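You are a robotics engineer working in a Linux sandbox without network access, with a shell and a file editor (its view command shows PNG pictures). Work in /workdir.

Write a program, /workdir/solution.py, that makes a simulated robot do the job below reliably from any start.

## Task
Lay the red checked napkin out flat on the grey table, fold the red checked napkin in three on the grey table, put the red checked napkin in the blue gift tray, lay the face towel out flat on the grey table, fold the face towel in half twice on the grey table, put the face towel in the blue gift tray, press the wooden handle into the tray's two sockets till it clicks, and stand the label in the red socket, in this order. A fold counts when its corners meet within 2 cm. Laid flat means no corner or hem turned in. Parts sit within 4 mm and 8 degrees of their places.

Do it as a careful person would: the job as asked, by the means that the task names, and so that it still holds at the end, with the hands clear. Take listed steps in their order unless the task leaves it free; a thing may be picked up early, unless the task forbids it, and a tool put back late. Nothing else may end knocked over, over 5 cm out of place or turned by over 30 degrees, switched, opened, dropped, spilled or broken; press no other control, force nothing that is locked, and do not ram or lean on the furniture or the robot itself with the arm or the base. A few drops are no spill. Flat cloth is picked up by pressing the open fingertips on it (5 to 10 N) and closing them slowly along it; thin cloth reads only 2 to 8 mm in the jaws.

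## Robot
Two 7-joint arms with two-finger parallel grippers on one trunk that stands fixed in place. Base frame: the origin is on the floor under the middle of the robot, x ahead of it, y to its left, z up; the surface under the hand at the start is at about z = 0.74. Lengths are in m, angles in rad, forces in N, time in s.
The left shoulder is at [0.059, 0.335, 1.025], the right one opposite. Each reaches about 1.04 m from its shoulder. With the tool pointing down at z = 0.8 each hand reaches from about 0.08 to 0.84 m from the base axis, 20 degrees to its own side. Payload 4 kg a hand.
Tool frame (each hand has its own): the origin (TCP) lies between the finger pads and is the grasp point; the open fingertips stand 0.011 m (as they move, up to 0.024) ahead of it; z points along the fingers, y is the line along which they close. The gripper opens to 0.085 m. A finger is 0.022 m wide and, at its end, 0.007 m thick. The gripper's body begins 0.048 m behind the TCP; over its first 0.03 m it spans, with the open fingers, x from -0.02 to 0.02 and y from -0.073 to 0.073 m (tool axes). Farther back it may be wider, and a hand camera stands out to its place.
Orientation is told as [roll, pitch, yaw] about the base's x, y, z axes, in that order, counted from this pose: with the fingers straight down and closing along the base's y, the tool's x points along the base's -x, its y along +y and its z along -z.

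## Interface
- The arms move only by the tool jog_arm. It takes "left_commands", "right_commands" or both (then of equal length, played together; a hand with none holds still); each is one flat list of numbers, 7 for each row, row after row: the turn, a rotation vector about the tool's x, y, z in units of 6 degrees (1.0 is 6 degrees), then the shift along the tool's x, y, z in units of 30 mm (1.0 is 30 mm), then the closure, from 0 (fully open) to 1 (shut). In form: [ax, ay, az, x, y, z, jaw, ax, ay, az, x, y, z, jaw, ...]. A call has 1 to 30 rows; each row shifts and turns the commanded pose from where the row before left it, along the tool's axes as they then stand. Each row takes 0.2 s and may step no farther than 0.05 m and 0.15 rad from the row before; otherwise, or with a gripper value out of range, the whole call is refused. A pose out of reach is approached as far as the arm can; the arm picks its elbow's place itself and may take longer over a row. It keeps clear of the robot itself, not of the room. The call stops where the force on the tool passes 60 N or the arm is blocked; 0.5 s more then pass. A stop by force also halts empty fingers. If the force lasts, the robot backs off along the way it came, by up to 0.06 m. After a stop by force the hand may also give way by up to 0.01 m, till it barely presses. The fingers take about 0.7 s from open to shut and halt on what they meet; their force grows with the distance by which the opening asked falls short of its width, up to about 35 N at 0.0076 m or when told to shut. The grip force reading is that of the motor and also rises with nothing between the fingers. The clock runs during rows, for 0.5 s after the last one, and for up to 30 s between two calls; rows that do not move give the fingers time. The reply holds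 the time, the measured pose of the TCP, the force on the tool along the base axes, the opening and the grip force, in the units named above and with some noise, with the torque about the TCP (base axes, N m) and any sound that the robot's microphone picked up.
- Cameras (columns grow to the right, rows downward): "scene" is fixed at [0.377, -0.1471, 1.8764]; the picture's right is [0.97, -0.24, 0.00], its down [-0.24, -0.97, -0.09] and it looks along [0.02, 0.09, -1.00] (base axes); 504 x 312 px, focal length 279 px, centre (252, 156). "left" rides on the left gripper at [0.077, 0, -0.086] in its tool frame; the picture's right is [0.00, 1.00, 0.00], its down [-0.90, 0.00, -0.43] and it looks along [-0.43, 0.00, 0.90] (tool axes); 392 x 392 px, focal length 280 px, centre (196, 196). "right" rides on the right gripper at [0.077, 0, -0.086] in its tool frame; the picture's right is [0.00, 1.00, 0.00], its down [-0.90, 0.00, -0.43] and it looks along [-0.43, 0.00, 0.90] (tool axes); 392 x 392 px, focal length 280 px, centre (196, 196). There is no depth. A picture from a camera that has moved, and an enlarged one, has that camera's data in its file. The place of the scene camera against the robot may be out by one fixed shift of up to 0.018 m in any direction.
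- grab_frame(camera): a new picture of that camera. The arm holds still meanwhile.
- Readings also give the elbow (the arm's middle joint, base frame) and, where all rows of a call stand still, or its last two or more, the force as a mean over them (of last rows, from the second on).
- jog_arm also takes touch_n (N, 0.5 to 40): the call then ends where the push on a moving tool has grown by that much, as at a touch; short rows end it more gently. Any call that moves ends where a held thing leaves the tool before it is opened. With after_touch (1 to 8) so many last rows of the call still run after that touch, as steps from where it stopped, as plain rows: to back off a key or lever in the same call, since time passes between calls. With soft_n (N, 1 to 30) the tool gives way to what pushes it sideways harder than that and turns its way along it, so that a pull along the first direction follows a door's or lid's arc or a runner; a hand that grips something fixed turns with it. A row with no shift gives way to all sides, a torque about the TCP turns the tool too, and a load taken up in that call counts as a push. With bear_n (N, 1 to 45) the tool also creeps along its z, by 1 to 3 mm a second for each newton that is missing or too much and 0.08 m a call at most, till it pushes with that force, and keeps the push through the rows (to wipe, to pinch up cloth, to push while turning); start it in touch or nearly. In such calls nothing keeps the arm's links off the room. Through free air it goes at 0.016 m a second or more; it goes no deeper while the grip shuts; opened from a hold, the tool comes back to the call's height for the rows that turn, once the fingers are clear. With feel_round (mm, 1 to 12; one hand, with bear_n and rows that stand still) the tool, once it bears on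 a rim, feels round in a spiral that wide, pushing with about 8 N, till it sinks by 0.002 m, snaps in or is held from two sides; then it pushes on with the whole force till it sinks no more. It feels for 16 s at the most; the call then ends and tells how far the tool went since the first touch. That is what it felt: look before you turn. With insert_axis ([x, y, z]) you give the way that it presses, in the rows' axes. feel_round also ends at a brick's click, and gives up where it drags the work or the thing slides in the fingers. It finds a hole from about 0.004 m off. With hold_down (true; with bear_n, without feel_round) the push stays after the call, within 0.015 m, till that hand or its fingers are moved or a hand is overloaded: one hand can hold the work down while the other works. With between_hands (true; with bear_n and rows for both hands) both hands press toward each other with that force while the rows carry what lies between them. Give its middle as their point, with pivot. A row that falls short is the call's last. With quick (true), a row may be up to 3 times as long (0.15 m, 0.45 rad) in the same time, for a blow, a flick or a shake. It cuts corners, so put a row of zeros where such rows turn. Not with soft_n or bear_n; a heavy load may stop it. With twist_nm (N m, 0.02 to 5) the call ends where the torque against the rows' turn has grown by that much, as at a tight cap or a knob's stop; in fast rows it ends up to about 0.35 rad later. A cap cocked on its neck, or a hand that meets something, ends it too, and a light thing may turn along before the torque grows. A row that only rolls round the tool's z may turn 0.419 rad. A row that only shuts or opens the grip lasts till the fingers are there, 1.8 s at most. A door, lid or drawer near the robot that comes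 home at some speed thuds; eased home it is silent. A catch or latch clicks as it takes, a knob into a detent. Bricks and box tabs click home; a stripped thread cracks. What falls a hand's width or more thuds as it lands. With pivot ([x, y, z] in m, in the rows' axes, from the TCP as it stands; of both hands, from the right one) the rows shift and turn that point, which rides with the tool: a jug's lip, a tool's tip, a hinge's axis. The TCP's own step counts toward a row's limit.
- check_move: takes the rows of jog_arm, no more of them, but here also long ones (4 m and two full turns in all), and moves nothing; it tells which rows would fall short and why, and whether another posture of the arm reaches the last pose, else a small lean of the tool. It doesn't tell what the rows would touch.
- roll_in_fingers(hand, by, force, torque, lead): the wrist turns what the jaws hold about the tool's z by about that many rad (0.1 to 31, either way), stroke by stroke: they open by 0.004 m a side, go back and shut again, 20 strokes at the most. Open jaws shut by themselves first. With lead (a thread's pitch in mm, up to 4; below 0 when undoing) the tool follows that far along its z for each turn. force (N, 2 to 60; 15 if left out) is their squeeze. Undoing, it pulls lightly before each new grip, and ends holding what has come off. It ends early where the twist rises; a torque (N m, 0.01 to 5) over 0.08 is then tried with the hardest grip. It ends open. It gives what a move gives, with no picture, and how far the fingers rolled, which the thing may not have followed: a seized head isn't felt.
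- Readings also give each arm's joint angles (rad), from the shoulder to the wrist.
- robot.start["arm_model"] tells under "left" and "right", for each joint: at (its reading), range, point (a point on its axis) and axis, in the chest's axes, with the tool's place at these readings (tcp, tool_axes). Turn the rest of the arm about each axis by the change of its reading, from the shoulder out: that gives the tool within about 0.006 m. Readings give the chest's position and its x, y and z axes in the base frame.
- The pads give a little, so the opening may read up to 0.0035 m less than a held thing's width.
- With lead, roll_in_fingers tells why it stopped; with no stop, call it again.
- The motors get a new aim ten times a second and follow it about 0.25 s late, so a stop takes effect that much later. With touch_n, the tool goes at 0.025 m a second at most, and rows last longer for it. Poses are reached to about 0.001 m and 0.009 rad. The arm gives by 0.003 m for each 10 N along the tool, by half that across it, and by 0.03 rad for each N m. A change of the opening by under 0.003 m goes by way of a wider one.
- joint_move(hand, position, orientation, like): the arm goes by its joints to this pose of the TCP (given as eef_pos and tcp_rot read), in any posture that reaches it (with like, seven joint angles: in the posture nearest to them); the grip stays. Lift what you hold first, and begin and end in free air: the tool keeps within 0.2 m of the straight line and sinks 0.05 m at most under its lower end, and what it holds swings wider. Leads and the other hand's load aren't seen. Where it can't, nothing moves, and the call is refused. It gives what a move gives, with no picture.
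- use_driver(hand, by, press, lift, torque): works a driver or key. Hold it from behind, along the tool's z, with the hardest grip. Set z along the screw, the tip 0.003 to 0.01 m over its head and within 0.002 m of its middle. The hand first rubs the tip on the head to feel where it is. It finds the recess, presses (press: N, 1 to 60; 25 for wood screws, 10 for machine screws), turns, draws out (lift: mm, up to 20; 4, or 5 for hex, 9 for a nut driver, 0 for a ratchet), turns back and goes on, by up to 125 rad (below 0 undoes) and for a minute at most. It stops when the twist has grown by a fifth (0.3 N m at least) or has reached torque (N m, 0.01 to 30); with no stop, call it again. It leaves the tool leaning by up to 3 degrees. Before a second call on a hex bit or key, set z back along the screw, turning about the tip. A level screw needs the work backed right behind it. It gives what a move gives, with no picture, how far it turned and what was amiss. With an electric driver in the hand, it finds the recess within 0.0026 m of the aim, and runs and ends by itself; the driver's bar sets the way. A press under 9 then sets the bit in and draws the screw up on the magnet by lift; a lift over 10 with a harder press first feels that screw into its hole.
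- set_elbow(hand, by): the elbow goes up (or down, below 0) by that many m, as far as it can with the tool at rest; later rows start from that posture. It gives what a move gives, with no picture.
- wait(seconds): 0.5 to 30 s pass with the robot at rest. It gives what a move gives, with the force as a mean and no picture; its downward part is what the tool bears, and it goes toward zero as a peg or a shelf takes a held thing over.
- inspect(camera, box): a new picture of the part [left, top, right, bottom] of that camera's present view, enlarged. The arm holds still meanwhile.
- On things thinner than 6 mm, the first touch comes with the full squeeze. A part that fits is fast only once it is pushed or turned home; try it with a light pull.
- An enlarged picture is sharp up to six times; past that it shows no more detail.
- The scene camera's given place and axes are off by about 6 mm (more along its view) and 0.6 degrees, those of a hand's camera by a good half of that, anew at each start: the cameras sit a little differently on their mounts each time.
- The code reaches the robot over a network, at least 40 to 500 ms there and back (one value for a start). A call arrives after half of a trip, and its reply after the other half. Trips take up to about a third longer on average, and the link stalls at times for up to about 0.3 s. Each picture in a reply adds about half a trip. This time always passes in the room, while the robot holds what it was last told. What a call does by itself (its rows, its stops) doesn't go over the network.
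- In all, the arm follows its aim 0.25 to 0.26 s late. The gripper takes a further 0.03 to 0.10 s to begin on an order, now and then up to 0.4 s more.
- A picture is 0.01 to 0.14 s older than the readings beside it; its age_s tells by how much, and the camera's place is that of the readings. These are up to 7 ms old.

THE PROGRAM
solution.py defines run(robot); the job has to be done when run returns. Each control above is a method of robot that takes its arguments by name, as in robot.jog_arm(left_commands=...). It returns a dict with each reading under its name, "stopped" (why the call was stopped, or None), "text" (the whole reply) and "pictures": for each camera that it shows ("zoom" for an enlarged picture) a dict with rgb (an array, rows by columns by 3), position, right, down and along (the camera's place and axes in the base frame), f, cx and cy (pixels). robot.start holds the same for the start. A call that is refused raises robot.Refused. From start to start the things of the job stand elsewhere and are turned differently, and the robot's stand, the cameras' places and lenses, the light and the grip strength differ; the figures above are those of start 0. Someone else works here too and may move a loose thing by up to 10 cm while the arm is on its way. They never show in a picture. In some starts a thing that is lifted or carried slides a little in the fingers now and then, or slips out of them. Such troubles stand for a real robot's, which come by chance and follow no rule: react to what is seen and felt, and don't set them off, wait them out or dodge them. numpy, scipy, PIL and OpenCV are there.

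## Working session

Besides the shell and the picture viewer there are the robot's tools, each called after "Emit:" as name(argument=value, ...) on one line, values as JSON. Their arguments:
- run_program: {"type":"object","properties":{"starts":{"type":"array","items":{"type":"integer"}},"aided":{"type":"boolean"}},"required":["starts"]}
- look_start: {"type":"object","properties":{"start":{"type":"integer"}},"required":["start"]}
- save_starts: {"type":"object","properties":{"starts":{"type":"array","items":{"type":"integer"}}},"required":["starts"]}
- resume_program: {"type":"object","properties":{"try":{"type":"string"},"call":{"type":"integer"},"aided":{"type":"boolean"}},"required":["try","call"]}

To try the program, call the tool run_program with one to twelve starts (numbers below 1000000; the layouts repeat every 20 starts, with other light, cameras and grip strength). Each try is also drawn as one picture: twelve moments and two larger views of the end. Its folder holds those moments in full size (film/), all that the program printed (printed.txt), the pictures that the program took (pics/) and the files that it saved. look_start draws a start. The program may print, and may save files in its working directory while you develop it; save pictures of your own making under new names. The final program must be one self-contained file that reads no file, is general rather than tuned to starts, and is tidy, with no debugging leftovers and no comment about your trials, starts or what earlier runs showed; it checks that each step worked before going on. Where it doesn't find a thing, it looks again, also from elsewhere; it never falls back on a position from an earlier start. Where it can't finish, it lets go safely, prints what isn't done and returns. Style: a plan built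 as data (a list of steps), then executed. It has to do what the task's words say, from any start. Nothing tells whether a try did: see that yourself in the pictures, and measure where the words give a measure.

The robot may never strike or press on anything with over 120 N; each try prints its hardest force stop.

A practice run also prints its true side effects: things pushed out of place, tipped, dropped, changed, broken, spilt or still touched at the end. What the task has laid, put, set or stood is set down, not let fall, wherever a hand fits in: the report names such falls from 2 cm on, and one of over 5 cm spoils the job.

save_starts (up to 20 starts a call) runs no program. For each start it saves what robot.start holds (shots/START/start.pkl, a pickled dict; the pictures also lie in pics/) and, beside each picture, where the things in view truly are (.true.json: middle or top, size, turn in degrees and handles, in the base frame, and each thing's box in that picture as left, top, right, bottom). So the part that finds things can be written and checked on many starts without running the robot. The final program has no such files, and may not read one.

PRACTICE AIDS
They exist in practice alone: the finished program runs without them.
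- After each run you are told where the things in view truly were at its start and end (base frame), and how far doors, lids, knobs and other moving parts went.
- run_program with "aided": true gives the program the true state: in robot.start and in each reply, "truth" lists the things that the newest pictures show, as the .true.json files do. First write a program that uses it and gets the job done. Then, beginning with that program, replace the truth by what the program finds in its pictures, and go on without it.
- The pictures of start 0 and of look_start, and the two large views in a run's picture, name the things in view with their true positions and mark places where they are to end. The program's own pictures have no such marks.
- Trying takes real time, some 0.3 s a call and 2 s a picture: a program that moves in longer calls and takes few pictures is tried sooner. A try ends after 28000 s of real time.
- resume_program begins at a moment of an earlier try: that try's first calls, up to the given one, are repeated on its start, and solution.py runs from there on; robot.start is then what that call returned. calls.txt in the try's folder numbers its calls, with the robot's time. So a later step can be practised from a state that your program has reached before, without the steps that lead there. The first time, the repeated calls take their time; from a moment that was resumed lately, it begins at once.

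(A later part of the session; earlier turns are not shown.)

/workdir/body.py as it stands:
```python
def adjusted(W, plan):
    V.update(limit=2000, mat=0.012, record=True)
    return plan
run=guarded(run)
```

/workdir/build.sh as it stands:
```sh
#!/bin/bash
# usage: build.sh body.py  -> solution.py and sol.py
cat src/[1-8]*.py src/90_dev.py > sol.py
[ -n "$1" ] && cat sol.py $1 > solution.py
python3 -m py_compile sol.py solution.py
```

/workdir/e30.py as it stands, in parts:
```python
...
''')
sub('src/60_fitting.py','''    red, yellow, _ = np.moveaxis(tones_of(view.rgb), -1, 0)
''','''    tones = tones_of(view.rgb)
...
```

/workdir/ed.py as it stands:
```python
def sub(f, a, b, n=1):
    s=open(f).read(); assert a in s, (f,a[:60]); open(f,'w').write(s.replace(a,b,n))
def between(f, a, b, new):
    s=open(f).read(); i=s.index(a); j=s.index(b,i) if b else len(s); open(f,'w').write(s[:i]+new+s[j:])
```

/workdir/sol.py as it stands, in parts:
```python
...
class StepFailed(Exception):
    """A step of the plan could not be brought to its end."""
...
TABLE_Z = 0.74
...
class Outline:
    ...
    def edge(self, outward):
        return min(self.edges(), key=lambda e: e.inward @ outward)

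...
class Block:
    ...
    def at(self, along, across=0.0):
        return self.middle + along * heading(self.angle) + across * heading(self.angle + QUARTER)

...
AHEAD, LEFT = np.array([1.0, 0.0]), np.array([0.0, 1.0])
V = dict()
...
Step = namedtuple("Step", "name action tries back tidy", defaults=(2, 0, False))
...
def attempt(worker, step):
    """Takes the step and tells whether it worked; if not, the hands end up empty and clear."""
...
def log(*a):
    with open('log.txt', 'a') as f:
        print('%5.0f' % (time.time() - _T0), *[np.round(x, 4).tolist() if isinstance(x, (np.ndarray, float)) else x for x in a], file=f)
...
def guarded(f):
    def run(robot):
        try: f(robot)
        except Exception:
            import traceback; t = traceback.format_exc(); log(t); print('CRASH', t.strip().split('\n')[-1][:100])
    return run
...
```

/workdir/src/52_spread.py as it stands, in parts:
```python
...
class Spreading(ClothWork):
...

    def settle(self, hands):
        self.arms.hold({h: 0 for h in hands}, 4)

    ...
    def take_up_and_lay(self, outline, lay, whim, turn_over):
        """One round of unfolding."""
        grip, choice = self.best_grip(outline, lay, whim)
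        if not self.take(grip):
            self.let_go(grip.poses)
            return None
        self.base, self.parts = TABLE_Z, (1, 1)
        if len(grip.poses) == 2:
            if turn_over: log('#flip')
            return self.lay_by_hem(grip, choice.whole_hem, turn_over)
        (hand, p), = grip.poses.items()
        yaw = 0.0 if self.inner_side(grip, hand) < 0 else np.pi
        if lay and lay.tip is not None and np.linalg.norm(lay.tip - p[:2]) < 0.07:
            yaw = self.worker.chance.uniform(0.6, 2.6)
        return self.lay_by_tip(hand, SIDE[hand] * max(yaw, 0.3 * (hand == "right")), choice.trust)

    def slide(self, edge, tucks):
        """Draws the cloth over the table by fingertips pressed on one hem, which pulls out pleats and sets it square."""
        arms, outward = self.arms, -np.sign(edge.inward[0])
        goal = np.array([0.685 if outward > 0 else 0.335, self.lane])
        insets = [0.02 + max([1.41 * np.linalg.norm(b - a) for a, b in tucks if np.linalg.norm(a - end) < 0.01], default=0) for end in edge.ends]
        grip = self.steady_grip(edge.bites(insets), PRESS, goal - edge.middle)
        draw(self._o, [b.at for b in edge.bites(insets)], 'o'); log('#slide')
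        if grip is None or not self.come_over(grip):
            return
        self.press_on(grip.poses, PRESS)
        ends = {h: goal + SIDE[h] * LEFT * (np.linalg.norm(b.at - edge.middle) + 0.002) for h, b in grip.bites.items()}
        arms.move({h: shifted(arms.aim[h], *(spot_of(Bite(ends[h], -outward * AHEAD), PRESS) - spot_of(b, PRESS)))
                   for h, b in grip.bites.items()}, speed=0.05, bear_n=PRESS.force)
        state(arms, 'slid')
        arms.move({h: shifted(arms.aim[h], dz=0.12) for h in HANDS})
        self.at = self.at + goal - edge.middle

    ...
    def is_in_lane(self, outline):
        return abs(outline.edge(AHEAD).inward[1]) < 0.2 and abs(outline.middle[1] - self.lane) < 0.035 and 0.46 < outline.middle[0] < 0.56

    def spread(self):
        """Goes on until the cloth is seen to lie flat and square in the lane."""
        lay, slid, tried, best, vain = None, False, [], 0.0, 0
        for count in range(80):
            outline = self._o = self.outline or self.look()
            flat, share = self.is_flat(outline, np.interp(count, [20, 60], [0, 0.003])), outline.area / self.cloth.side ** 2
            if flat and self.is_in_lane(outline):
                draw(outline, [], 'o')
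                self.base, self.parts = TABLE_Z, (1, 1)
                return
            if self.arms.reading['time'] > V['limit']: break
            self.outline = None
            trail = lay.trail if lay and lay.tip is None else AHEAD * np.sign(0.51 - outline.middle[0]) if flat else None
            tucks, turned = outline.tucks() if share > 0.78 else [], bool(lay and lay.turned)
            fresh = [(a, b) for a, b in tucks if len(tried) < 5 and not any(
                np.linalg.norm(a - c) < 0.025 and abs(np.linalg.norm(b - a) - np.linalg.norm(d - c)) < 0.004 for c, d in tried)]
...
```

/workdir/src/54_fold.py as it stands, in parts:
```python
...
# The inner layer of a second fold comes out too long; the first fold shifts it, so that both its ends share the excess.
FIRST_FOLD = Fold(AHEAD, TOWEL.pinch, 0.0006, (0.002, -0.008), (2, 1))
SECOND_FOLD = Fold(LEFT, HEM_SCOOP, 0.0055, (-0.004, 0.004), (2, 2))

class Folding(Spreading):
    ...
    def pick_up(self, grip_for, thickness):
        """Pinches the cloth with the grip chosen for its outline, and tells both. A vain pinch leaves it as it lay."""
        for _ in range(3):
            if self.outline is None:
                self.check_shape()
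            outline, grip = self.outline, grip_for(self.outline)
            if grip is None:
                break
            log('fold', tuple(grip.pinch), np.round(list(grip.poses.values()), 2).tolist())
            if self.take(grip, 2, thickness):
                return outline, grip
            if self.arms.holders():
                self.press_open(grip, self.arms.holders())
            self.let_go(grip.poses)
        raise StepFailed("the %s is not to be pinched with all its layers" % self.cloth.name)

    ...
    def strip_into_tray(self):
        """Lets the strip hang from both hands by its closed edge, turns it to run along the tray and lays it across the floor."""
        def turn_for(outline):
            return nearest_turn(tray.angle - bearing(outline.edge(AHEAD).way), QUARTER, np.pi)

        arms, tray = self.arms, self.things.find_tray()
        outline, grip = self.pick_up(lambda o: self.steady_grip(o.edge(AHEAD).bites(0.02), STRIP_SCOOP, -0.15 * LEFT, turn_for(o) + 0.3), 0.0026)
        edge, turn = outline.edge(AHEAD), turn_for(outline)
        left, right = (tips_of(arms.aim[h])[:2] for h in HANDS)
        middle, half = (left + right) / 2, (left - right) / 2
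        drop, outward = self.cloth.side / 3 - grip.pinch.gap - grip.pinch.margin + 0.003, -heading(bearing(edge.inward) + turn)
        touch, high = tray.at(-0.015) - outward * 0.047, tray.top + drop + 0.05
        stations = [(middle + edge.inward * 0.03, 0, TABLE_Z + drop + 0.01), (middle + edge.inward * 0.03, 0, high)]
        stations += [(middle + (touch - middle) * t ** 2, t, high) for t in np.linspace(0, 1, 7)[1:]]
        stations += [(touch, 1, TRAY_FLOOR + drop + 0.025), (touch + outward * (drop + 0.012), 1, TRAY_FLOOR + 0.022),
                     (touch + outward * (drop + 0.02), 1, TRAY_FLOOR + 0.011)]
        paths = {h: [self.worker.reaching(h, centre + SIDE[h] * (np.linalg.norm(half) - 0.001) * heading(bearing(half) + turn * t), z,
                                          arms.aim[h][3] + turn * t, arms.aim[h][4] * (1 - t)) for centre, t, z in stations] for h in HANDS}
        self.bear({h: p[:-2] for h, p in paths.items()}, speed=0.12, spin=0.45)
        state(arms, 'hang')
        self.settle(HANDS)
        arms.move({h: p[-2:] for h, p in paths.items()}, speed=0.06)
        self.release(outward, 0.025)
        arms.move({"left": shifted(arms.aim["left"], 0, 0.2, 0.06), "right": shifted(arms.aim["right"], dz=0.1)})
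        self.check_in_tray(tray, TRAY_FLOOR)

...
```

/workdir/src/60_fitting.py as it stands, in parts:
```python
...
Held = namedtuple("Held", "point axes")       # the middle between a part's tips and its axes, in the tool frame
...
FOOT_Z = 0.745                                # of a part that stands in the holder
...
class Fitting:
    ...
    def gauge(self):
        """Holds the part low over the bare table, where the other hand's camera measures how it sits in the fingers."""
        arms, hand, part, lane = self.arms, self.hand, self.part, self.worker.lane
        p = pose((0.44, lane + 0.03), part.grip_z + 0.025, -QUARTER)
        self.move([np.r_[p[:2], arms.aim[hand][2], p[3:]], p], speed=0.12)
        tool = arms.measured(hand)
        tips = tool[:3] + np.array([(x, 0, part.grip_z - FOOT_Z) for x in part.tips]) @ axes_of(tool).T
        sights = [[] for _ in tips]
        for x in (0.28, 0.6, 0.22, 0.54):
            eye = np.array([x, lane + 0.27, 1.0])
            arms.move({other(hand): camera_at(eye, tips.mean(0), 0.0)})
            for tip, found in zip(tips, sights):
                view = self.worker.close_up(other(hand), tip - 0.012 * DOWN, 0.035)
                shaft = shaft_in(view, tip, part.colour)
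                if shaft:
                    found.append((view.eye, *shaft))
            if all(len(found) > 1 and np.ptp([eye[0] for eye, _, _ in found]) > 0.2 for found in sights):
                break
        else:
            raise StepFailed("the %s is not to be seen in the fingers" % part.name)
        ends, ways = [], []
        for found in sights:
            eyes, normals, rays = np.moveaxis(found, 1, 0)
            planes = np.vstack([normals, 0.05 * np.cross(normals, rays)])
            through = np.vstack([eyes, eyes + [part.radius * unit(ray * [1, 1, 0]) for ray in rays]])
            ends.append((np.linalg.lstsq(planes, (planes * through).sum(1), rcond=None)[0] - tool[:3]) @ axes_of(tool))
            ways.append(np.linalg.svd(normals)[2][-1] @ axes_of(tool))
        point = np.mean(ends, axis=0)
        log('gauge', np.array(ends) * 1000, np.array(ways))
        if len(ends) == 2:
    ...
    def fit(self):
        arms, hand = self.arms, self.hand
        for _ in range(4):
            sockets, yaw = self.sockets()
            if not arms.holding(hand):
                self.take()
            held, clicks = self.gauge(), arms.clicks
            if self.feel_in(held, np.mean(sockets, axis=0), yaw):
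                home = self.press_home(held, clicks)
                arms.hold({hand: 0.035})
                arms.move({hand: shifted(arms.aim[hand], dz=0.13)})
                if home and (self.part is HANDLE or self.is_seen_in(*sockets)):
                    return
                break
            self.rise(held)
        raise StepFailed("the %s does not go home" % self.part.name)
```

```bash
cd /workdir; cat > e32.py <<'EOF'
from ed import sub, between
sub('src/60_fitting.py','''        else:
            raise StepFailed("the %s is not to be seen in the fingers" % part.name)
''','''        else:
            log('#ungauged')
            return Held(np.array([0, 0, part.grip_z - FOOT_Z]), np.eye(3))
''')
sub('src/60_fitting.py','''measures how it sits in the fingers."""''','''measures how it sits in the fingers.

        If its tips do not show, it is taken to sit as it was gripped."""''')
sub('src/60_fitting.py','''        for _ in range(4):
            sockets, yaw''','''        for _ in range(6):
            sockets, yaw''')
sub('src/52_spread.py','''        return abs(outline.edge(AHEAD).inward[1]) < 0.2 and abs(outline.middle[1] - self.lane) < 0.035 and 0.46 < outline.middle[0] < 0.56
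''','''        far = outline.edge(AHEAD)
        return abs(far.inward[1]) < 0.2 and abs(outline.middle[1] - self.lane) < 0.035 and 0.59 < far.middle[0] < 0.686
''')
sub('src/52_spread.py','np.array([0.685 if outward > 0 else 0.335, self.lane])','np.array([0.672 if outward > 0 else 0.337, self.lane])')
sub('src/52_spread.py','''            if flat and self.is_in_lane(outline):
''','''            if flat and self.is_in_lane(outline) and (count or not self.awkward):
''')
sub('src/52_spread.py','''                self.base, self.parts = TABLE_Z, (1, 1)
                return
''','''                self.base, self.parts, self.awkward = TABLE_Z, (1, 1), False
                return
''')
sub('src/52_spread.py','''    def settle(self, hands):''','''    awkward = False                           # whether it has been found to lie where it cannot be pinched

    def settle(self, hands):''')
sub('src/54_fold.py','''        raise StepFailed("the %s is not to be pinched with''','''        self.awkward = True
        raise StepFailed("the %s is not to be pinched with''')
sub('src/54_fold.py','tray.at(-0.015) - outward * 0.047','tray.at(-0.015) - outward * 0.057')
sub('src/54_fold.py','(0.002, -0.008), (2, 1))','(0.009, -0.011), (2, 1))')
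sub('src/54_fold.py','(-0.004, 0.004), (2, 2))','(-0.002, -0.007), (2, 2))')
EOF
python3 e32.py; cat mock.py | head -80; cat body_mock.py; cat queue.txt; cat body_unfold.py
```

```text
"""Dry run: replays kinematics only, with stored pictures, to catch coding errors."""
import sys,pickle,numpy as np,os,glob,runpy,json
from scipy.spatial.transform import Rotation as R
class Refused(Exception): pass
D=np.diag([-1.,1,-1])
class Mock:
    Refused=Refused
    def __init__(s,k,views):
        s.start=pickle.load(open(f'/workdir/shots/{k}/start.pkl','rb')); s.r={a:b for a,b in s.start.items() if a!='pictures'}
        T=json.load(open(glob.glob(f'/workdir/shots/{k}/pics/*scene.true.json')[0])); s.start['truth']=s.r['truth']=T
        s.views=views; s.n=0; s.k=0
    def rep(s,**k): return dict(s.r,stopped=None,text='',pictures={},**k)
    def jog_arm(s,**k):
        for h in ('left','right'):
            if h+'_commands' not in k: continue
            rows=np.reshape(k[h+'_commands'],(-1,7)); assert 0<len(rows)<=30
            p=np.array(s.r[h+'_eef_pos']); M=R.from_euler('xyz',s.r[h+'_tcp_rot']).as_matrix()@D; q=3 if k.get('quick') else 1
            for r in rows:
                assert np.linalg.norm(r[3:6])*.03<=.05*q and np.linalg.norm(r[:3])*.10472<=.15*q and 0<=r[6]<=1,(h,r)
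                p=p+M@r[3:6]*.03; M=M@R.from_rotvec(r[:3]*.10472).as_matrix()
            s.r[h+'_eef_pos']=p.tolist(); s.r[h+'_tcp_rot']=R.from_matrix(M@D).as_euler('xyz').tolist(); s.r[h+'_opening']=max(0.009,0.0853*(1-r[6]))
        return s.rep()
    def joint_move(s,hand,position,orientation,like): s.r[hand+'_eef_pos']=position; s.r[hand+'_tcp_rot']=orientation; return s.rep()
    def wait(s,**k): return s.rep()
    def grab_frame(s,camera):
        r=s.rep()
        if camera=='scene': r['pictures']={'scene':s.start['pictures']['scene']}; return r
        s.k+=1; r['pictures']={camera:s.pic()}; return r
    def pic(s):
        v=pickle.load(open(s.views[s.k%len(s.views)],'rb'))[0]
        return dict(rgb=v['rgb'],position=v['eye'],right=v['axes'][:,0],down=v['axes'][:,1],along=v['axes'][:,2],f=v['f'],cx=v['centre'][0]+.5,cy=v['centre'][1]+.5)
    def inspect(s,camera,box):
        r=s.rep(); r['pictures']={'zoom':s.pic()}; return r
views=[os.path.abspath(f) for f in sys.argv[2:]]
os.makedirs('/tmp/mock',exist_ok=True); os.chdir('/tmp/mock'); [os.remove(f) for f in glob.glob('*')]
G={'__name__':'sol'}; exec(compile(open('/workdir/solution.py').read(),'solution.py','exec'),G)
if os.environ.get('FLAT'): G['Spreading'].is_flat=G['Spreading'].is_in_lane=lambda s,o,*a:True
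G['run'](Mock(int(sys.argv[1]),views))
def adjusted(W, plan):
    V.update(limit=2000, mat=0.025, record=True)
    T=plan[3].action.__self__; W.lane=-0.125
    T.tray=Block((0.5,-0.415),0,*TRAY_SIZE); T.find_tray=lambda: T.tray
    Folding.check_shape0=Folding.check_shape
    def cs(self,slack=0):
        try: self.check_shape0(slack)
        except StepFailed as e: print(e)
    Folding.check_shape=cs
    import os
    return [s._replace(tries=1) for s in (plan[5:8] if os.environ.get('N') else plan[8:12])]+plan[-1:]
k=1,gap=0.03,m1=dict(),m2=dict()def set_blocks(W,r):
    for t in r['truth']['things'] if isinstance(r['truth'],dict) else r['truth']:
        if t['name'] in ('trimmings holder','tray handle','label','gift tray','woven caddy'):
            W.blocks[t['name']]=Block(t['centre'],np.radians(t['yaw']),t['size'][0],t['size'][1],t['foot_top_z'][1])
def push_holder(W):
    A=W.arms
    H=truth(W.robot.start,'trimmings holder')[0]; c=np.array(H['centre'][:2]); a=np.radians(H['yaw'])+QUARTER
    goal=np.array([0.76,-0.11])
    at=lambda c,a,back,z=0.747: fingertips_at(c-heading(a)*(0.031+back),z,a,-0.5,0,FULL_OPENING)
    A.move({'right':[at(c,a,0.02,0.98),at(c,a,0.02)],'left':[W.parked('left')]*2})
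    goal[1]=c[1]+np.clip(goal[1]-c[1],-0.3*(goal[0]-c[0]),0.3*(goal[0]-c[0]))
    A.move({'right':[at(c,a,0),at(goal,0,0)]},speed=0.06,spin=0.2); state(A,'pushed',['right'])
    A.move({'right':[at(goal,0,0.03),at(goal,0,0.08,0.95)]})
    W.blocks['woven caddy']=Block((0.84,0.39),QUARTER,0.22,0.12,0.85); set_blocks(W,W.robot.start)
    snap(A,'scene'); set_blocks(W,A.reading)
@guarded
def run(robot):
    W=Worker(robot); A=W.arms; k=which(robot)
    cached_calibration(W)
    push_holder(W)
    cloth=TOWEL if k in (0,1,2) else NAPKIN
    V['shake']=k%2; V['press']=3*(k//2%2)
    if cloth is NAPKIN: cloth.gap=(0.02,0.024,0.028)[k%3]
    else: cloth.gap=(0.026,0.03,0.034)[k%3]
    o=W.look_at_cloth(cloth,'left',(0.62,0.22) if cloth is TOWEL else (0.42,0.22),1.05)
    trail=None; more=0
    for it in range(7):
        t=W.unfold_once(cloth,o,trail,cloth.gap+more)
        more=0 if t is not None else more+0.006
        if t is not None: trail=t
        if trail is None: o=W.look_at_cloth(cloth,'left',(0.5,0.1))
        else: o=W.look_at_cloth(cloth,'right',(0.46,-0.08))
        box=o.rectangle(); log('area',o.area,'box',np.linalg.norm(box-np.roll(box,1,0),axis=1)[:2],o.whole)
    draw(o,[],'o')
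```

```bash
cd /workdir; python3 - <<'EOF'
from ed import sub
sub('src/52_spread.py','and 0.59 < far.middle[0] < 0.686','and outline.middle[0] > 0.458 and far.middle[0] < 0.686')
EOF
./build.sh body.py; python3 t28.py 029 T 120 125 130 131
```

```text
(no output)
```

View /workdir/tmp/m.png

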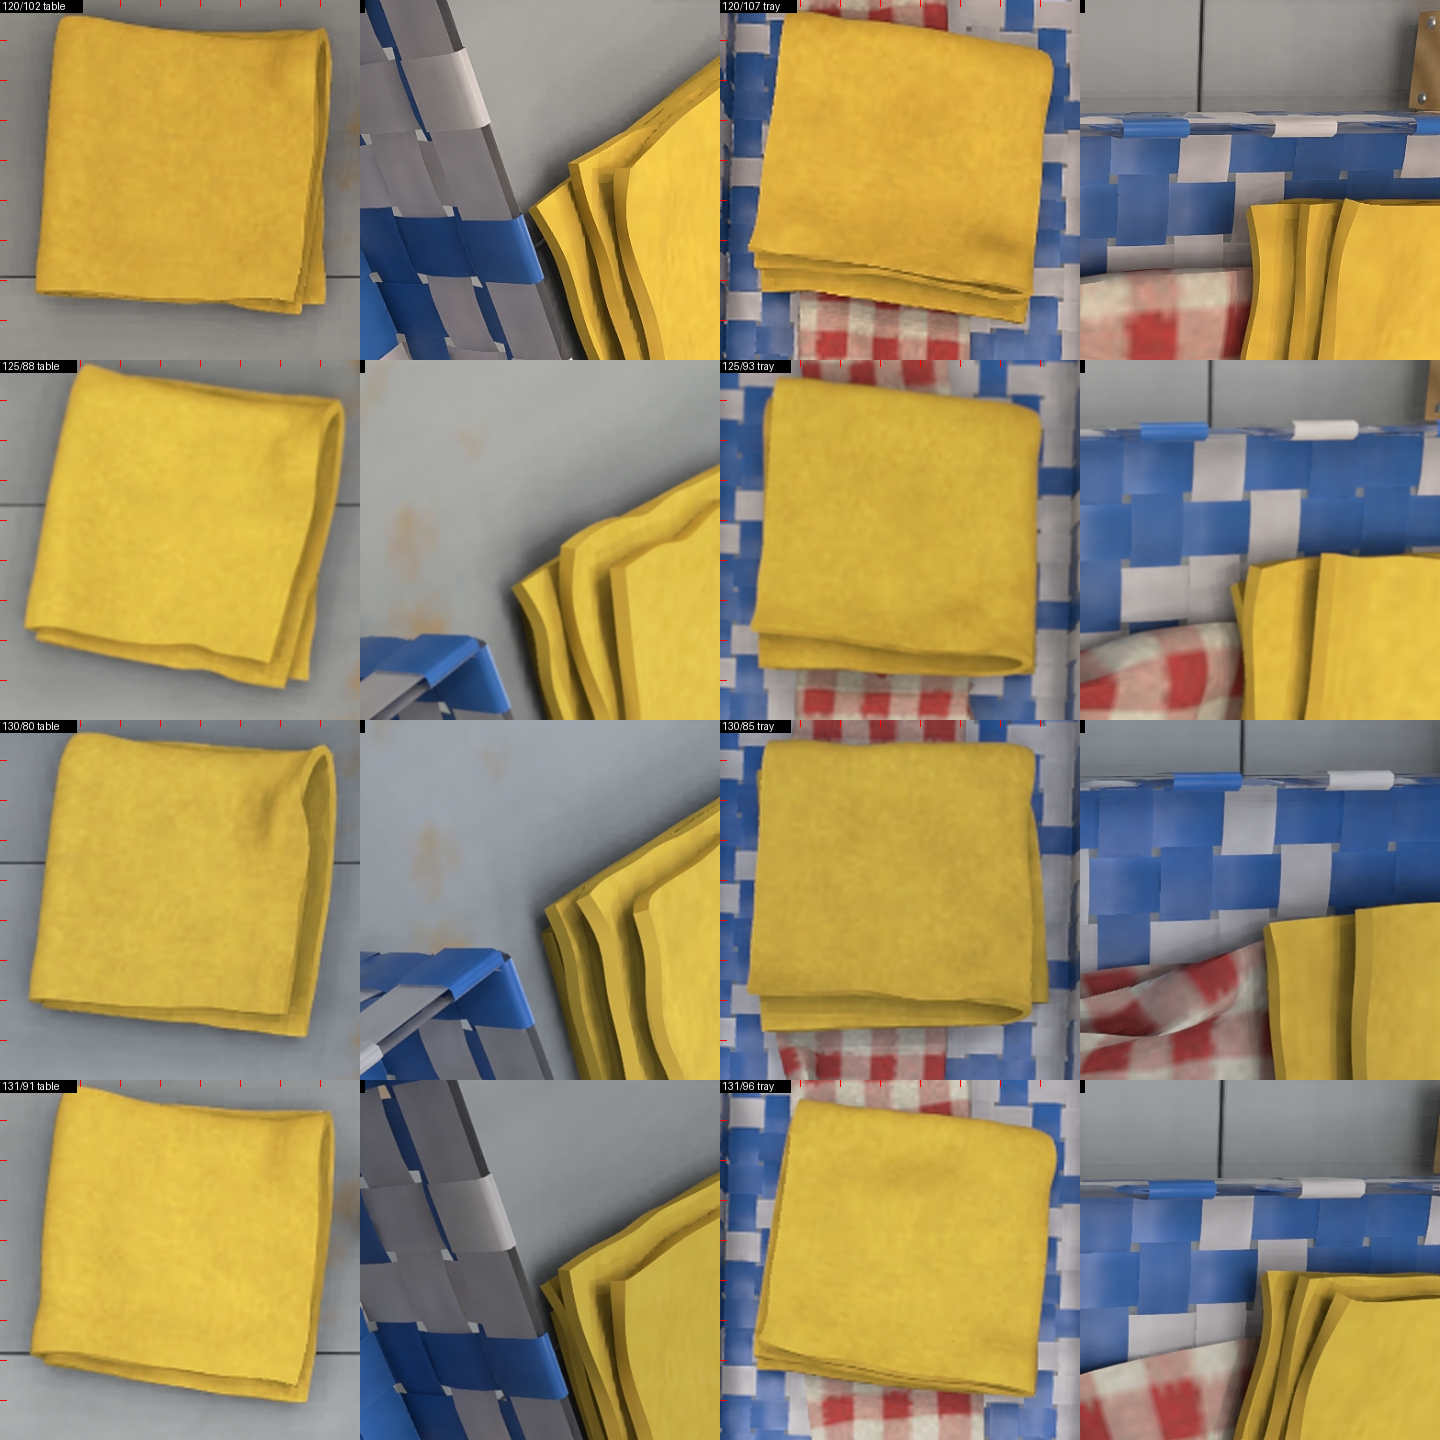

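```bash
cd /workdir; ./build.sh body_mock.py; FLAT=1 python3 mock.py 0 runs/017_start0/v006.pkl; N=1 FLAT=1 python3 mock.py 0 runs/017_start11/v018.pkl
cat > body.py <<'EOF'
def adjusted(W, plan):
    V.update(limit=1650, mat=0.025, record=True)
    def again():
        if W.arms.reading['time'] > 1250:
            log('#skip')
            return
        for s in plan[8:12]:
            if not attempt(W, s): break
        else:
            n = plan[5].action.__self__
            return
        raise StepFailed('second cycle')
    return plan[:12] + [Step('towel again', again, 3, 3)] + plan[12:]
run=guarded(run)
EOF
./build.sh body.py
```

```text
the corners of the face towel do not meet
the corners of the face towel do not meet
the corners of the face towel do not meet
Could not put the face towel in the tray: the face towel hangs over the tray's rim.
Not done: put the face towel in the tray.
the corners of the red checked napkin do not meet
the corners of the red checked napkin do not meet
Could not put the red checked napkin in the tray: the red checked napkin hangs over the tray's rim.
Not done: put the red checked napkin in the tray.
```

```bash
cd /workdir; sed -i "s/again, 3, 3)/again, 3, 4)/" body.py; ./build.sh body.py; tail -15 solution.py
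```

```text
        for s in (1,-1): oblique(F,o.edge(s*AHEAD).middle,s*AHEAD+0.3*LEFT,'right',-1.57,'end',0.06,0.75,d=0.1,h=0.26)
def adjusted(W, plan):
    V.update(limit=1650, mat=0.025, record=True)
    def again():
        if W.arms.reading['time'] > 1250:
            log('#skip')
            return
        for s in plan[8:12]:
            if not attempt(W, s): break
        else:
            n = plan[5].action.__self__
            return
        raise StepFailed('second cycle')
    return plan[:12] + [Step('towel again', again, 3, 4)] + plan[12:]
run=guarded(run)
```

Emit:
run_program(starts=[143,146,148,149,153,155,158,159,140,142,154,156])

```text
start 143: the program ran to its end; ended at 1154 s after 617 calls; force stops 0; side effects: none; picture: runs/030_start143/film.png
truly, at the start (base frame, m): red checked napkin middle [0.412, 0.22, 0.768]; grey table top [0.605, -0.1, 0.74], turned -90.0 degrees; blue gift tray top [0.5, -0.415, 0.743], turned -90.0 degrees; face towel middle [0.638, 0.22, 0.76]; tray handle middle [0.698, -0.103, 0.819], turned -98.0 degrees; woven table mat middle [0.396, 0.236, 0.741], turned -95.0 degrees; woven table mat middle [0.624, 0.253, 0.741], turned -88.0 degrees; gift tray middle [0.492, -0.415, 0.769], turned -90.0 degrees; trimmings holder middle [0.704, -0.079, 0.752], turned -98.0 degrees
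truly, at the end (base frame, m): red checked napkin middle [0.489, -0.411, 0.746]; grey table top [0.605, -0.1, 0.74], turned -90.0 degrees; blue gift tray top [0.503, -0.409, 0.743], turned -91.0 degrees; face towel middle [0.506, -0.416, 0.758]; label middle [0.319, -0.405, 0.813], turned -91.0 degrees; tray handle middle [0.503, -0.409, 0.834], turned -91.0 degrees; gift tray middle [0.495, -0.409, 0.769], turned -91.0 degrees; woven table mat middle [0.396, 0.239, 0.741], turned -95.0 degrees; woven table mat middle [0.616, 0.263, 0.741], turned -86.0 degrees

start 146: the program ran to its end; ended at 1716 s after 834 calls; force stops 0; side effects: none; picture: runs/030_start146/film.png
truly, at the start (base frame, m): red checked napkin middle [0.411, 0.219, 0.767]; grey table top [0.605, -0.1, 0.74], turned -90.0 degrees; blue gift tray top [0.5, -0.415, 0.743], turned -90.0 degrees; face towel middle [0.637, 0.22, 0.759]; label middle [0.555, 0.065, 0.79], turned -82.0 degrees; tray handle middle [0.575, -0.092, 0.819], turned -82.0 degrees; woven table mat middle [0.396, 0.118, 0.741], turned -82.0 degrees; woven table mat middle [0.654, 0.216, 0.741], turned -93.0 degrees; trimmings holder middle [0.575, -0.068, 0.752], turned -82.0 degrees; gift tray middle [0.492, -0.415, 0.769], turned -90.0 degrees
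truly, at the end (base frame, m): red checked napkin middle [0.474, -0.413, 0.746]; grey table top [0.605, -0.1, 0.74], turned -90.0 degrees; blue gift tray top [0.5, -0.409, 0.743], turned -91.0 degrees; face towel middle [0.501, -0.417, 0.758]; label middle [0.316, -0.406, 0.813], turned -91.0 degrees; tray handle middle [0.5, -0.409, 0.834], turned -91.0 degrees; gift tray middle [0.492, -0.409, 0.769], turned -91.0 degrees; woven table mat middle [0.397, 0.112, 0.741], turned -83.0 degrees
Could not fold the red checked napkin in three: the corners of the red checked napkin do not meet.
Could not fold the face towel in half: the corners of the face towel do not meet.

start 148: the program ran to its end; ended at 1297 s after 592 calls; force stops 0; side effects: none; picture: runs/030_start148/film.png
truly, at the start (base frame, m): red checked napkin middle [0.41, 0.219, 0.767]; grey table top [0.605, -0.1, 0.74], turned -90.0 degrees; blue gift tray top [0.5, -0.415, 0.743], turned -90.0 degrees; face towel middle [0.633, 0.223, 0.759]; label middle [0.602, 0.057, 0.79], turned -70.0 degrees; tray handle middle [0.654, -0.093, 0.819], turned -70.0 degrees; woven table mat middle [0.401, 0.2, 0.741], turned -88.0 degrees; gift tray middle [0.492, -0.415, 0.769], turned -90.0 degrees; woven table mat middle [0.661, 0.234, 0.741], turned -92.0 degrees; trimmings holder middle [0.649, -0.069, 0.752], turned -70.0 degrees
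truly, at the end (base frame, m): red checked napkin middle [0.465, -0.397, 0.746]; grey table top [0.605, -0.1, 0.74], turned -90.0 degrees; blue gift tray top [0.5, -0.41, 0.743], turned -91.0 degrees; face towel middle [0.508, -0.414, 0.758]; label middle [0.316, -0.407, 0.813], turned -90.0 degrees; tray handle middle [0.5, -0.41, 0.834], turned -91.0 degrees; gift tray middle [0.492, -0.41, 0.769], turned -91.0 degrees; woven table mat middle [0.401, 0.2, 0.741], turned -88.0 degrees; woven table mat middle [0.661, 0.237, 0.741], turned -91.0 degrees

start 149: the program ran to its end; ended at 1913 s after 1011 calls; force stops 0; side effects: none; picture: runs/030_start149/film.png
truly, at the start (base frame, m): red checked napkin middle [0.409, 0.225, 0.765]; grey table top [0.605, -0.1, 0.74], turned -90.0 degrees; blue gift tray top [0.5, -0.415, 0.743], turned -90.0 degrees; face towel middle [0.636, 0.224, 0.762]; label middle [0.52, 0.059, 0.79], turned -75.0 degrees; tray handle middle [0.559, -0.095, 0.819], turned -75.0 degrees; woven table mat middle [0.403, 0.247, 0.741], turned -97.0 degrees; woven table mat middle [0.633, 0.237, 0.741], turned -92.0 degrees; gift tray middle [0.492, -0.415, 0.769], turned -90.0 degrees; trimmings holder middle [0.556, -0.071, 0.752], turned -75.0 degrees
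truly, at the end (base frame, m): red checked napkin middle [0.478, -0.402, 0.747]; grey table top [0.605, -0.1, 0.74], turned -90.0 degrees; blue gift tray top [0.498, -0.412, 0.743], turned -91.0 degrees; face towel middle [0.504, -0.42, 0.759]; label middle [0.314, -0.408, 0.813], turned -90.0 degrees; tray handle middle [0.498, -0.412, 0.834], turned -91.0 degrees; gift tray middle [0.49, -0.412, 0.769], turned -91.0 degrees; woven table mat middle [0.403, 0.247, 0.741], turned -97.0 degrees; woven table mat middle [0.632, 0.238, 0.741], turned -92.0 degrees
Could not put the red checked napkin in the tray: the corners of the red checked napkin do not meet.
Could not fold the face towel in half again: the corners of the face towel do not meet.
Could not fold the face towel in half: the corners of the face towel do not meet.

start 153: the program ran to its end; ended at 1558 s after 804 calls; force stops 0; side effects: none; picture: runs/030_start153/film.png
truly, at the start (base frame, m): red checked napkin middle [0.414, 0.22, 0.769]; grey table top [0.605, -0.1, 0.74], turned -90.0 degrees; blue gift tray top [0.5, -0.415, 0.743], turned -90.0 degrees; face towel middle [0.635, 0.224, 0.761]; label middle [0.607, 0.05, 0.79], turned -109.0 degrees; tray handle middle [0.553, -0.099, 0.819], turned -109.0 degrees; woven table mat middle [0.393, 0.195, 0.741], turned -89.0 degrees; trimmings holder middle [0.564, -0.078, 0.752], turned -109.0 degrees; woven table mat middle [0.62, 0.202, 0.741], turned -85.0 degrees; gift tray middle [0.492, -0.415, 0.769], turned -90.0 degrees
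truly, at the end (base frame, m): red checked napkin middle [0.48, -0.42, 0.746]; grey table top [0.605, -0.1, 0.74], turned -90.0 degrees; blue gift tray top [0.499, -0.413, 0.743], turned -91.0 degrees; face towel middle [0.505, -0.422, 0.759]; label middle [0.605, 0.056, 0.79], turned -96.0 degrees; tray handle middle [0.421, -0.093, 0.743], turned -91.0 degrees; gift tray middle [0.491, -0.412, 0.769], turned -91.0 degrees; woven table mat middle [0.393, 0.195, 0.741], turned -89.0 degrees; woven table mat middle [0.617, 0.206, 0.741], turned -85.0 degrees
Could not fold the face towel in half again: the corners of the face towel do not meet.
Could not press the wooden handle into the tray's sockets: the wooden handle slipped out of the fingers.
Could not press the wooden handle into the tray's sockets: the wooden handle is not to be had from the holder.
Not done: press the wooden handle into the tray's sockets; stand the label in the red socket.

start 155: the program ran to its end; ended at 1132 s after 565 calls; force stops 3, the hardest at 76 N; side effects: gift tray is still touched; gift napkin is still touched; picture: runs/030_start155/film.png
truly, at the start (base frame, m): red checked napkin middle [0.41, 0.221, 0.769]; grey table top [0.605, -0.1, 0.74], turned -90.0 degrees; blue gift tray top [0.5, -0.415, 0.743], turned -90.0 degrees; face towel middle [0.635, 0.224, 0.762]; label middle [0.74, 0.037, 0.79], turned -107.0 degrees; tray handle middle [0.691, -0.114, 0.819], turned -107.0 degrees; woven table mat middle [0.386, 0.228, 0.741], turned -92.0 degrees; woven table mat middle [0.634, 0.209, 0.741], turned -108.0 degrees; gift tray middle [0.492, -0.415, 0.769], turned -90.0 degrees; trimmings holder middle [0.701, -0.092, 0.752],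 turned -107.0 degrees
truly, at the end (base frame, m): red checked napkin middle [0.059, -0.436, 0.718]; grey table top [0.605, -0.1, 0.74], turned -90.0 degrees; blue gift tray top [0.228, -0.194, 0.744], turned -8.0 degrees; face towel middle [0.635, 0.224, 0.761]; label middle [0.742, 0.041, 0.79], turned -99.0 degrees; tray handle middle [0.697, -0.115, 0.819], turned -106.0 degrees; woven table mat middle [0.386, 0.228, 0.741], turned -92.0 degrees; woven table mat middle [0.634, 0.209, 0.741], turned -108.0 degrees
Could not put the red checked napkin in the tray: the corners of the red checked napkin do not meet.
Could not lay the red checked napkin out flat: the red checked napkin is nowhere to be seen.
Could not lay the red checked napkin out flat: the red checked napkin is nowhere to be seen.
Not done: lay the red checked napkin out flat; fold the red checked napkin in three; put the red checked napkin in the tray; lay the face towel out flat; fold the face towel in half; fold the face towel in half again; put the face towel in the tray; towel again; slide the holder within reach; press the wooden handle into the tray's sockets; stand the label in the red socket.

start 158: the program ran to its end; ended at 1744 s after 850 calls; force stops 0; side effects: none; picture: runs/030_start158/film.png
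truly, at the start (base frame, m): red checked napkin middle [0.407, 0.22, 0.768]; grey table top [0.605, -0.1, 0.74], turned -90.0 degrees; blue gift tray top [0.5, -0.415, 0.743], turned -90.0 degrees; face towel middle [0.635, 0.224, 0.762]; label middle [0.607, 0.035, 0.79], turned -115.0 degrees; tray handle middle [0.537, -0.108, 0.819], turned -115.0 degrees; woven table mat middle [0.407, 0.2, 0.741], turned -89.0 degrees; woven table mat middle [0.631, 0.213, 0.741], turned -92.0 degrees; trimmings holder middle [0.55, -0.087, 0.752], turned -115.0 degrees; gift tray middle [0.492, -0.415, 0.769], turned -90.0 degrees
truly, at the end (base frame, m): red checked napkin middle [0.479, -0.403, 0.749]; grey table top [0.605, -0.1, 0.74], turned -90.0 degrees; blue gift tray top [0.499, -0.412, 0.743], turned -91.0 degrees; face towel middle [0.46, -0.074, 0.753]; label middle [0.613, 0.038, 0.79], turned -108.0 degrees; tray handle middle [0.539, -0.11, 0.819], turned -115.0 degrees; gift tray middle [0.491, -0.412, 0.769], turned -91.0 degrees; woven table mat middle [0.407, 0.2, 0.741], turned -89.0 degrees; woven table mat middle [0.631, 0.214, 0.741], turned -91.0 degrees
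Could not fold the red checked napkin in three: the corners of the red checked napkin do not meet.
Could not put the red checked napkin in the tray: the corners of the red checked napkin do not meet.
Could not lay the face towel out flat: the face towel does not come to lie flat.
Not done: lay the face towel out flat; fold the face towel in half; fold the face towel in half again; put the face towel in the tray; towel again; slide the holder within reach; press the wooden handle into the tray's sockets; stand the label in the red socket.

start 159: the program ran to its end; ended at 1335 s after 704 calls; force stops 0; side effects: none; picture: runs/030_start159/film.png
truly, at the start (base frame, m): red checked napkin middle [0.41, 0.221, 0.767]; grey table top [0.605, -0.1, 0.74], turned -90.0 degrees; blue gift tray top [0.5, -0.415, 0.743], turned -90.0 degrees; face towel middle [0.635, 0.224, 0.761]; label middle [0.732, 0.036, 0.79], turned -93.0 degrees; tray handle middle [0.72, -0.122, 0.819], turned -93.0 degrees; trimmings holder middle [0.724, -0.098, 0.752], turned -93.0 degrees; woven table mat middle [0.407, 0.258, 0.741], turned -88.0 degrees; gift tray middle [0.492, -0.415, 0.769], turned -90.0 degrees; woven table mat middle [0.634, 0.204, 0.741], turned -96.0 degrees
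truly, at the end (base frame, m): red checked napkin middle [0.479, -0.423, 0.746]; grey table top [0.605, -0.1, 0.74], turned -90.0 degrees; blue gift tray top [0.499, -0.414, 0.743], turned -90.0 degrees; face towel middle [0.51, -0.42, 0.758]; label middle [0.314, -0.413, 0.813], turned -92.0 degrees; tray handle middle [0.499, -0.414, 0.834], turned -90.0 degrees; gift tray middle [0.491, -0.414, 0.769], turned -90.0 degrees; woven table mat middle [0.407, 0.258, 0.741], turned -88.0 degrees; woven table mat middle [0.634, 0.204, 0.741], turned -96.0 degrees
Could not fold the face towel in half: the face towel slipped out of the fingers.

start 140: the program ran to its end; ended at 1462 s after 762 calls; force stops 0; side effects: none; picture: runs/030_start140/film.png
truly, at the start (base frame, m): red checked napkin middle [0.412, 0.218, 0.767]; grey table top [0.605, -0.1, 0.74], turned -90.0 degrees; blue gift tray top [0.5, -0.415, 0.743], turned -90.0 degrees; face towel middle [0.636, 0.221, 0.76]; label middle [0.584, 0.062, 0.79], turned -76.0 degrees; tray handle middle [0.62, -0.093, 0.819], turned -76.0 degrees; trimmings holder middle [0.617, -0.069, 0.752], turned -76.0 degrees; woven table mat middle [0.394, 0.215, 0.741], turned -89.0 degrees; gift tray middle [0.492, -0.415, 0.769], turned -90.0 degrees; woven table mat middle [0.631, 0.247, 0.741], turned -86.0 degrees
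truly, at the end (base frame, m): red checked napkin middle [0.482, -0.399, 0.747]; grey table top [0.605, -0.1, 0.74], turned -90.0 degrees; blue gift tray top [0.499, -0.412, 0.743], turned -91.0 degrees; face towel middle [0.51, -0.416, 0.759]; label middle [0.587, 0.068, 0.79], turned -61.0 degrees; tray handle middle [0.565, -0.063, 0.761], turned -77.0 degrees; gift tray middle [0.491, -0.412, 0.769], turned -91.0 degrees; woven table mat middle [0.394, 0.215, 0.741], turned -89.0 degrees; woven table mat middle [0.625, 0.255, 0.741], turned -85.0 degrees
Could not press the wooden handle into the tray's sockets: the wooden handle slipped out of the fingers.
Could not press the wooden handle into the tray's sockets: the wooden handle is not to be had from the holder.
Not done: press the wooden handle into the tray's sockets; stand the label in the red socket.

start 142: the program ran to its end; ended at 1616 s after 908 calls; force stops 0; side effects: none; picture: runs/030_start142/film.png
truly, at the start (base frame, m): red checked napkin middle [0.416, 0.217, 0.766]; grey table top [0.605, -0.1, 0.74], turned -90.0 degrees; blue gift tray top [0.5, -0.415, 0.743], turned -90.0 degrees; face towel middle [0.637, 0.221, 0.759]; label middle [0.664, 0.01, 0.79], turned -66.0 degrees; tray handle middle [0.725, -0.136, 0.819], turned -66.0 degrees; woven table mat middle [0.387, 0.156, 0.741], turned -88.0 degrees; woven table mat middle [0.649, 0.163, 0.741], turned -98.0 degrees; gift tray middle [0.492, -0.415, 0.769], turned -90.0 degrees; trimmings holder middle [0.719, -0.113, 0.752], turned -66.0 degrees
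truly, at the end (base frame, m): red checked napkin middle [0.47, -0.411, 0.747]; grey table top [0.605, -0.1, 0.74], turned -90.0 degrees; blue gift tray top [0.498, -0.409, 0.743], turned -91.0 degrees; face towel middle [0.504, -0.412, 0.759]; label middle [0.313, -0.404, 0.813], turned -91.0 degrees; tray handle middle [0.498, -0.409, 0.834], turned -91.0 degrees; gift tray middle [0.49, -0.409, 0.769], turned -91.0 degrees; woven table mat middle [0.387, 0.161, 0.741], turned -87.0 degrees
Could not fold the face towel in half again: the corners of the face towel do not meet.
Could not fold the face towel in half: the corners of the face towel do not meet.

start 154: the program ran to its end; ended at 1598 s after 830 calls; force stops 0; side effects: none; picture: runs/030_start154/film.png
truly, at the start (base frame, m): red checked napkin middle [0.419, 0.216, 0.768]; grey table top [0.605, -0.1, 0.74], turned -90.0 degrees; blue gift tray top [0.5, -0.415, 0.743], turned -90.0 degrees; face towel middle [0.636, 0.22, 0.761]; label middle [0.701, 0.039, 0.79], turned -80.0 degrees; tray handle middle [0.726, -0.118, 0.819], turned -80.0 degrees; gift tray middle [0.492, -0.415, 0.769], turned -90.0 degrees; woven table mat middle [0.402, 0.222, 0.741], turned -93.0 degrees; trimmings holder middle [0.725, -0.094, 0.752], turned -80.0 degrees; woven table mat middle [0.649, 0.208, 0.741], turned -77.0 degrees
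truly, at the end (base frame, m): red checked napkin middle [0.477, -0.409, 0.746]; grey table top [0.605, -0.1, 0.74], turned -90.0 degrees; blue gift tray top [0.499, -0.414, 0.743], turned -90.0 degrees; face towel middle [0.508, -0.419, 0.759]; label middle [0.315, -0.412, 0.813], turned -89.0 degrees; tray handle middle [0.499, -0.414, 0.834], turned -90.0 degrees; gift tray middle [0.491, -0.414, 0.769], turned -90.0 degrees; woven table mat middle [0.402, 0.222, 0.741], turned -93.0 degrees

start 156: the program ran to its end; ended at 1684 s after 794 calls; force stops 0; side effects: none; picture: runs/030_start156/film.png
truly, at the start (base frame, m): red checked napkin middle [0.412, 0.22, 0.766]; grey table top [0.605, -0.1, 0.74], turned -90.0 degrees; blue gift tray top [0.5, -0.415, 0.743], turned -90.0 degrees; face towel middle [0.631, 0.221, 0.759]; label middle [0.577, 0.041, 0.79], turned -99.0 degrees; tray handle middle [0.55, -0.116, 0.819], turned -99.0 degrees; woven table mat middle [0.411, 0.194, 0.741], turned -89.0 degrees; trimmings holder middle [0.557, -0.093, 0.752], turned -99.0 degrees; woven table mat middle [0.662, 0.226, 0.741], turned -94.0 degrees; gift tray middle [0.492, -0.415, 0.769], turned -90.0 degrees
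truly, at the end (base frame, m): red checked napkin middle [0.479, -0.413, 0.746]; grey table top [0.605, -0.1, 0.74], turned -90.0 degrees; blue gift tray top [0.497, -0.41, 0.743], turned -90.0 degrees; face towel middle [0.501, -0.412, 0.759]; label middle [0.312, -0.408, 0.813], turned -89.0 degrees; tray handle middle [0.497, -0.41, 0.834], turned -90.0 degrees; gift tray middle [0.489, -0.41, 0.769], turned -90.0 degrees; woven table mat middle [0.411, 0.194, 0.741], turned -89.0 degrees
```

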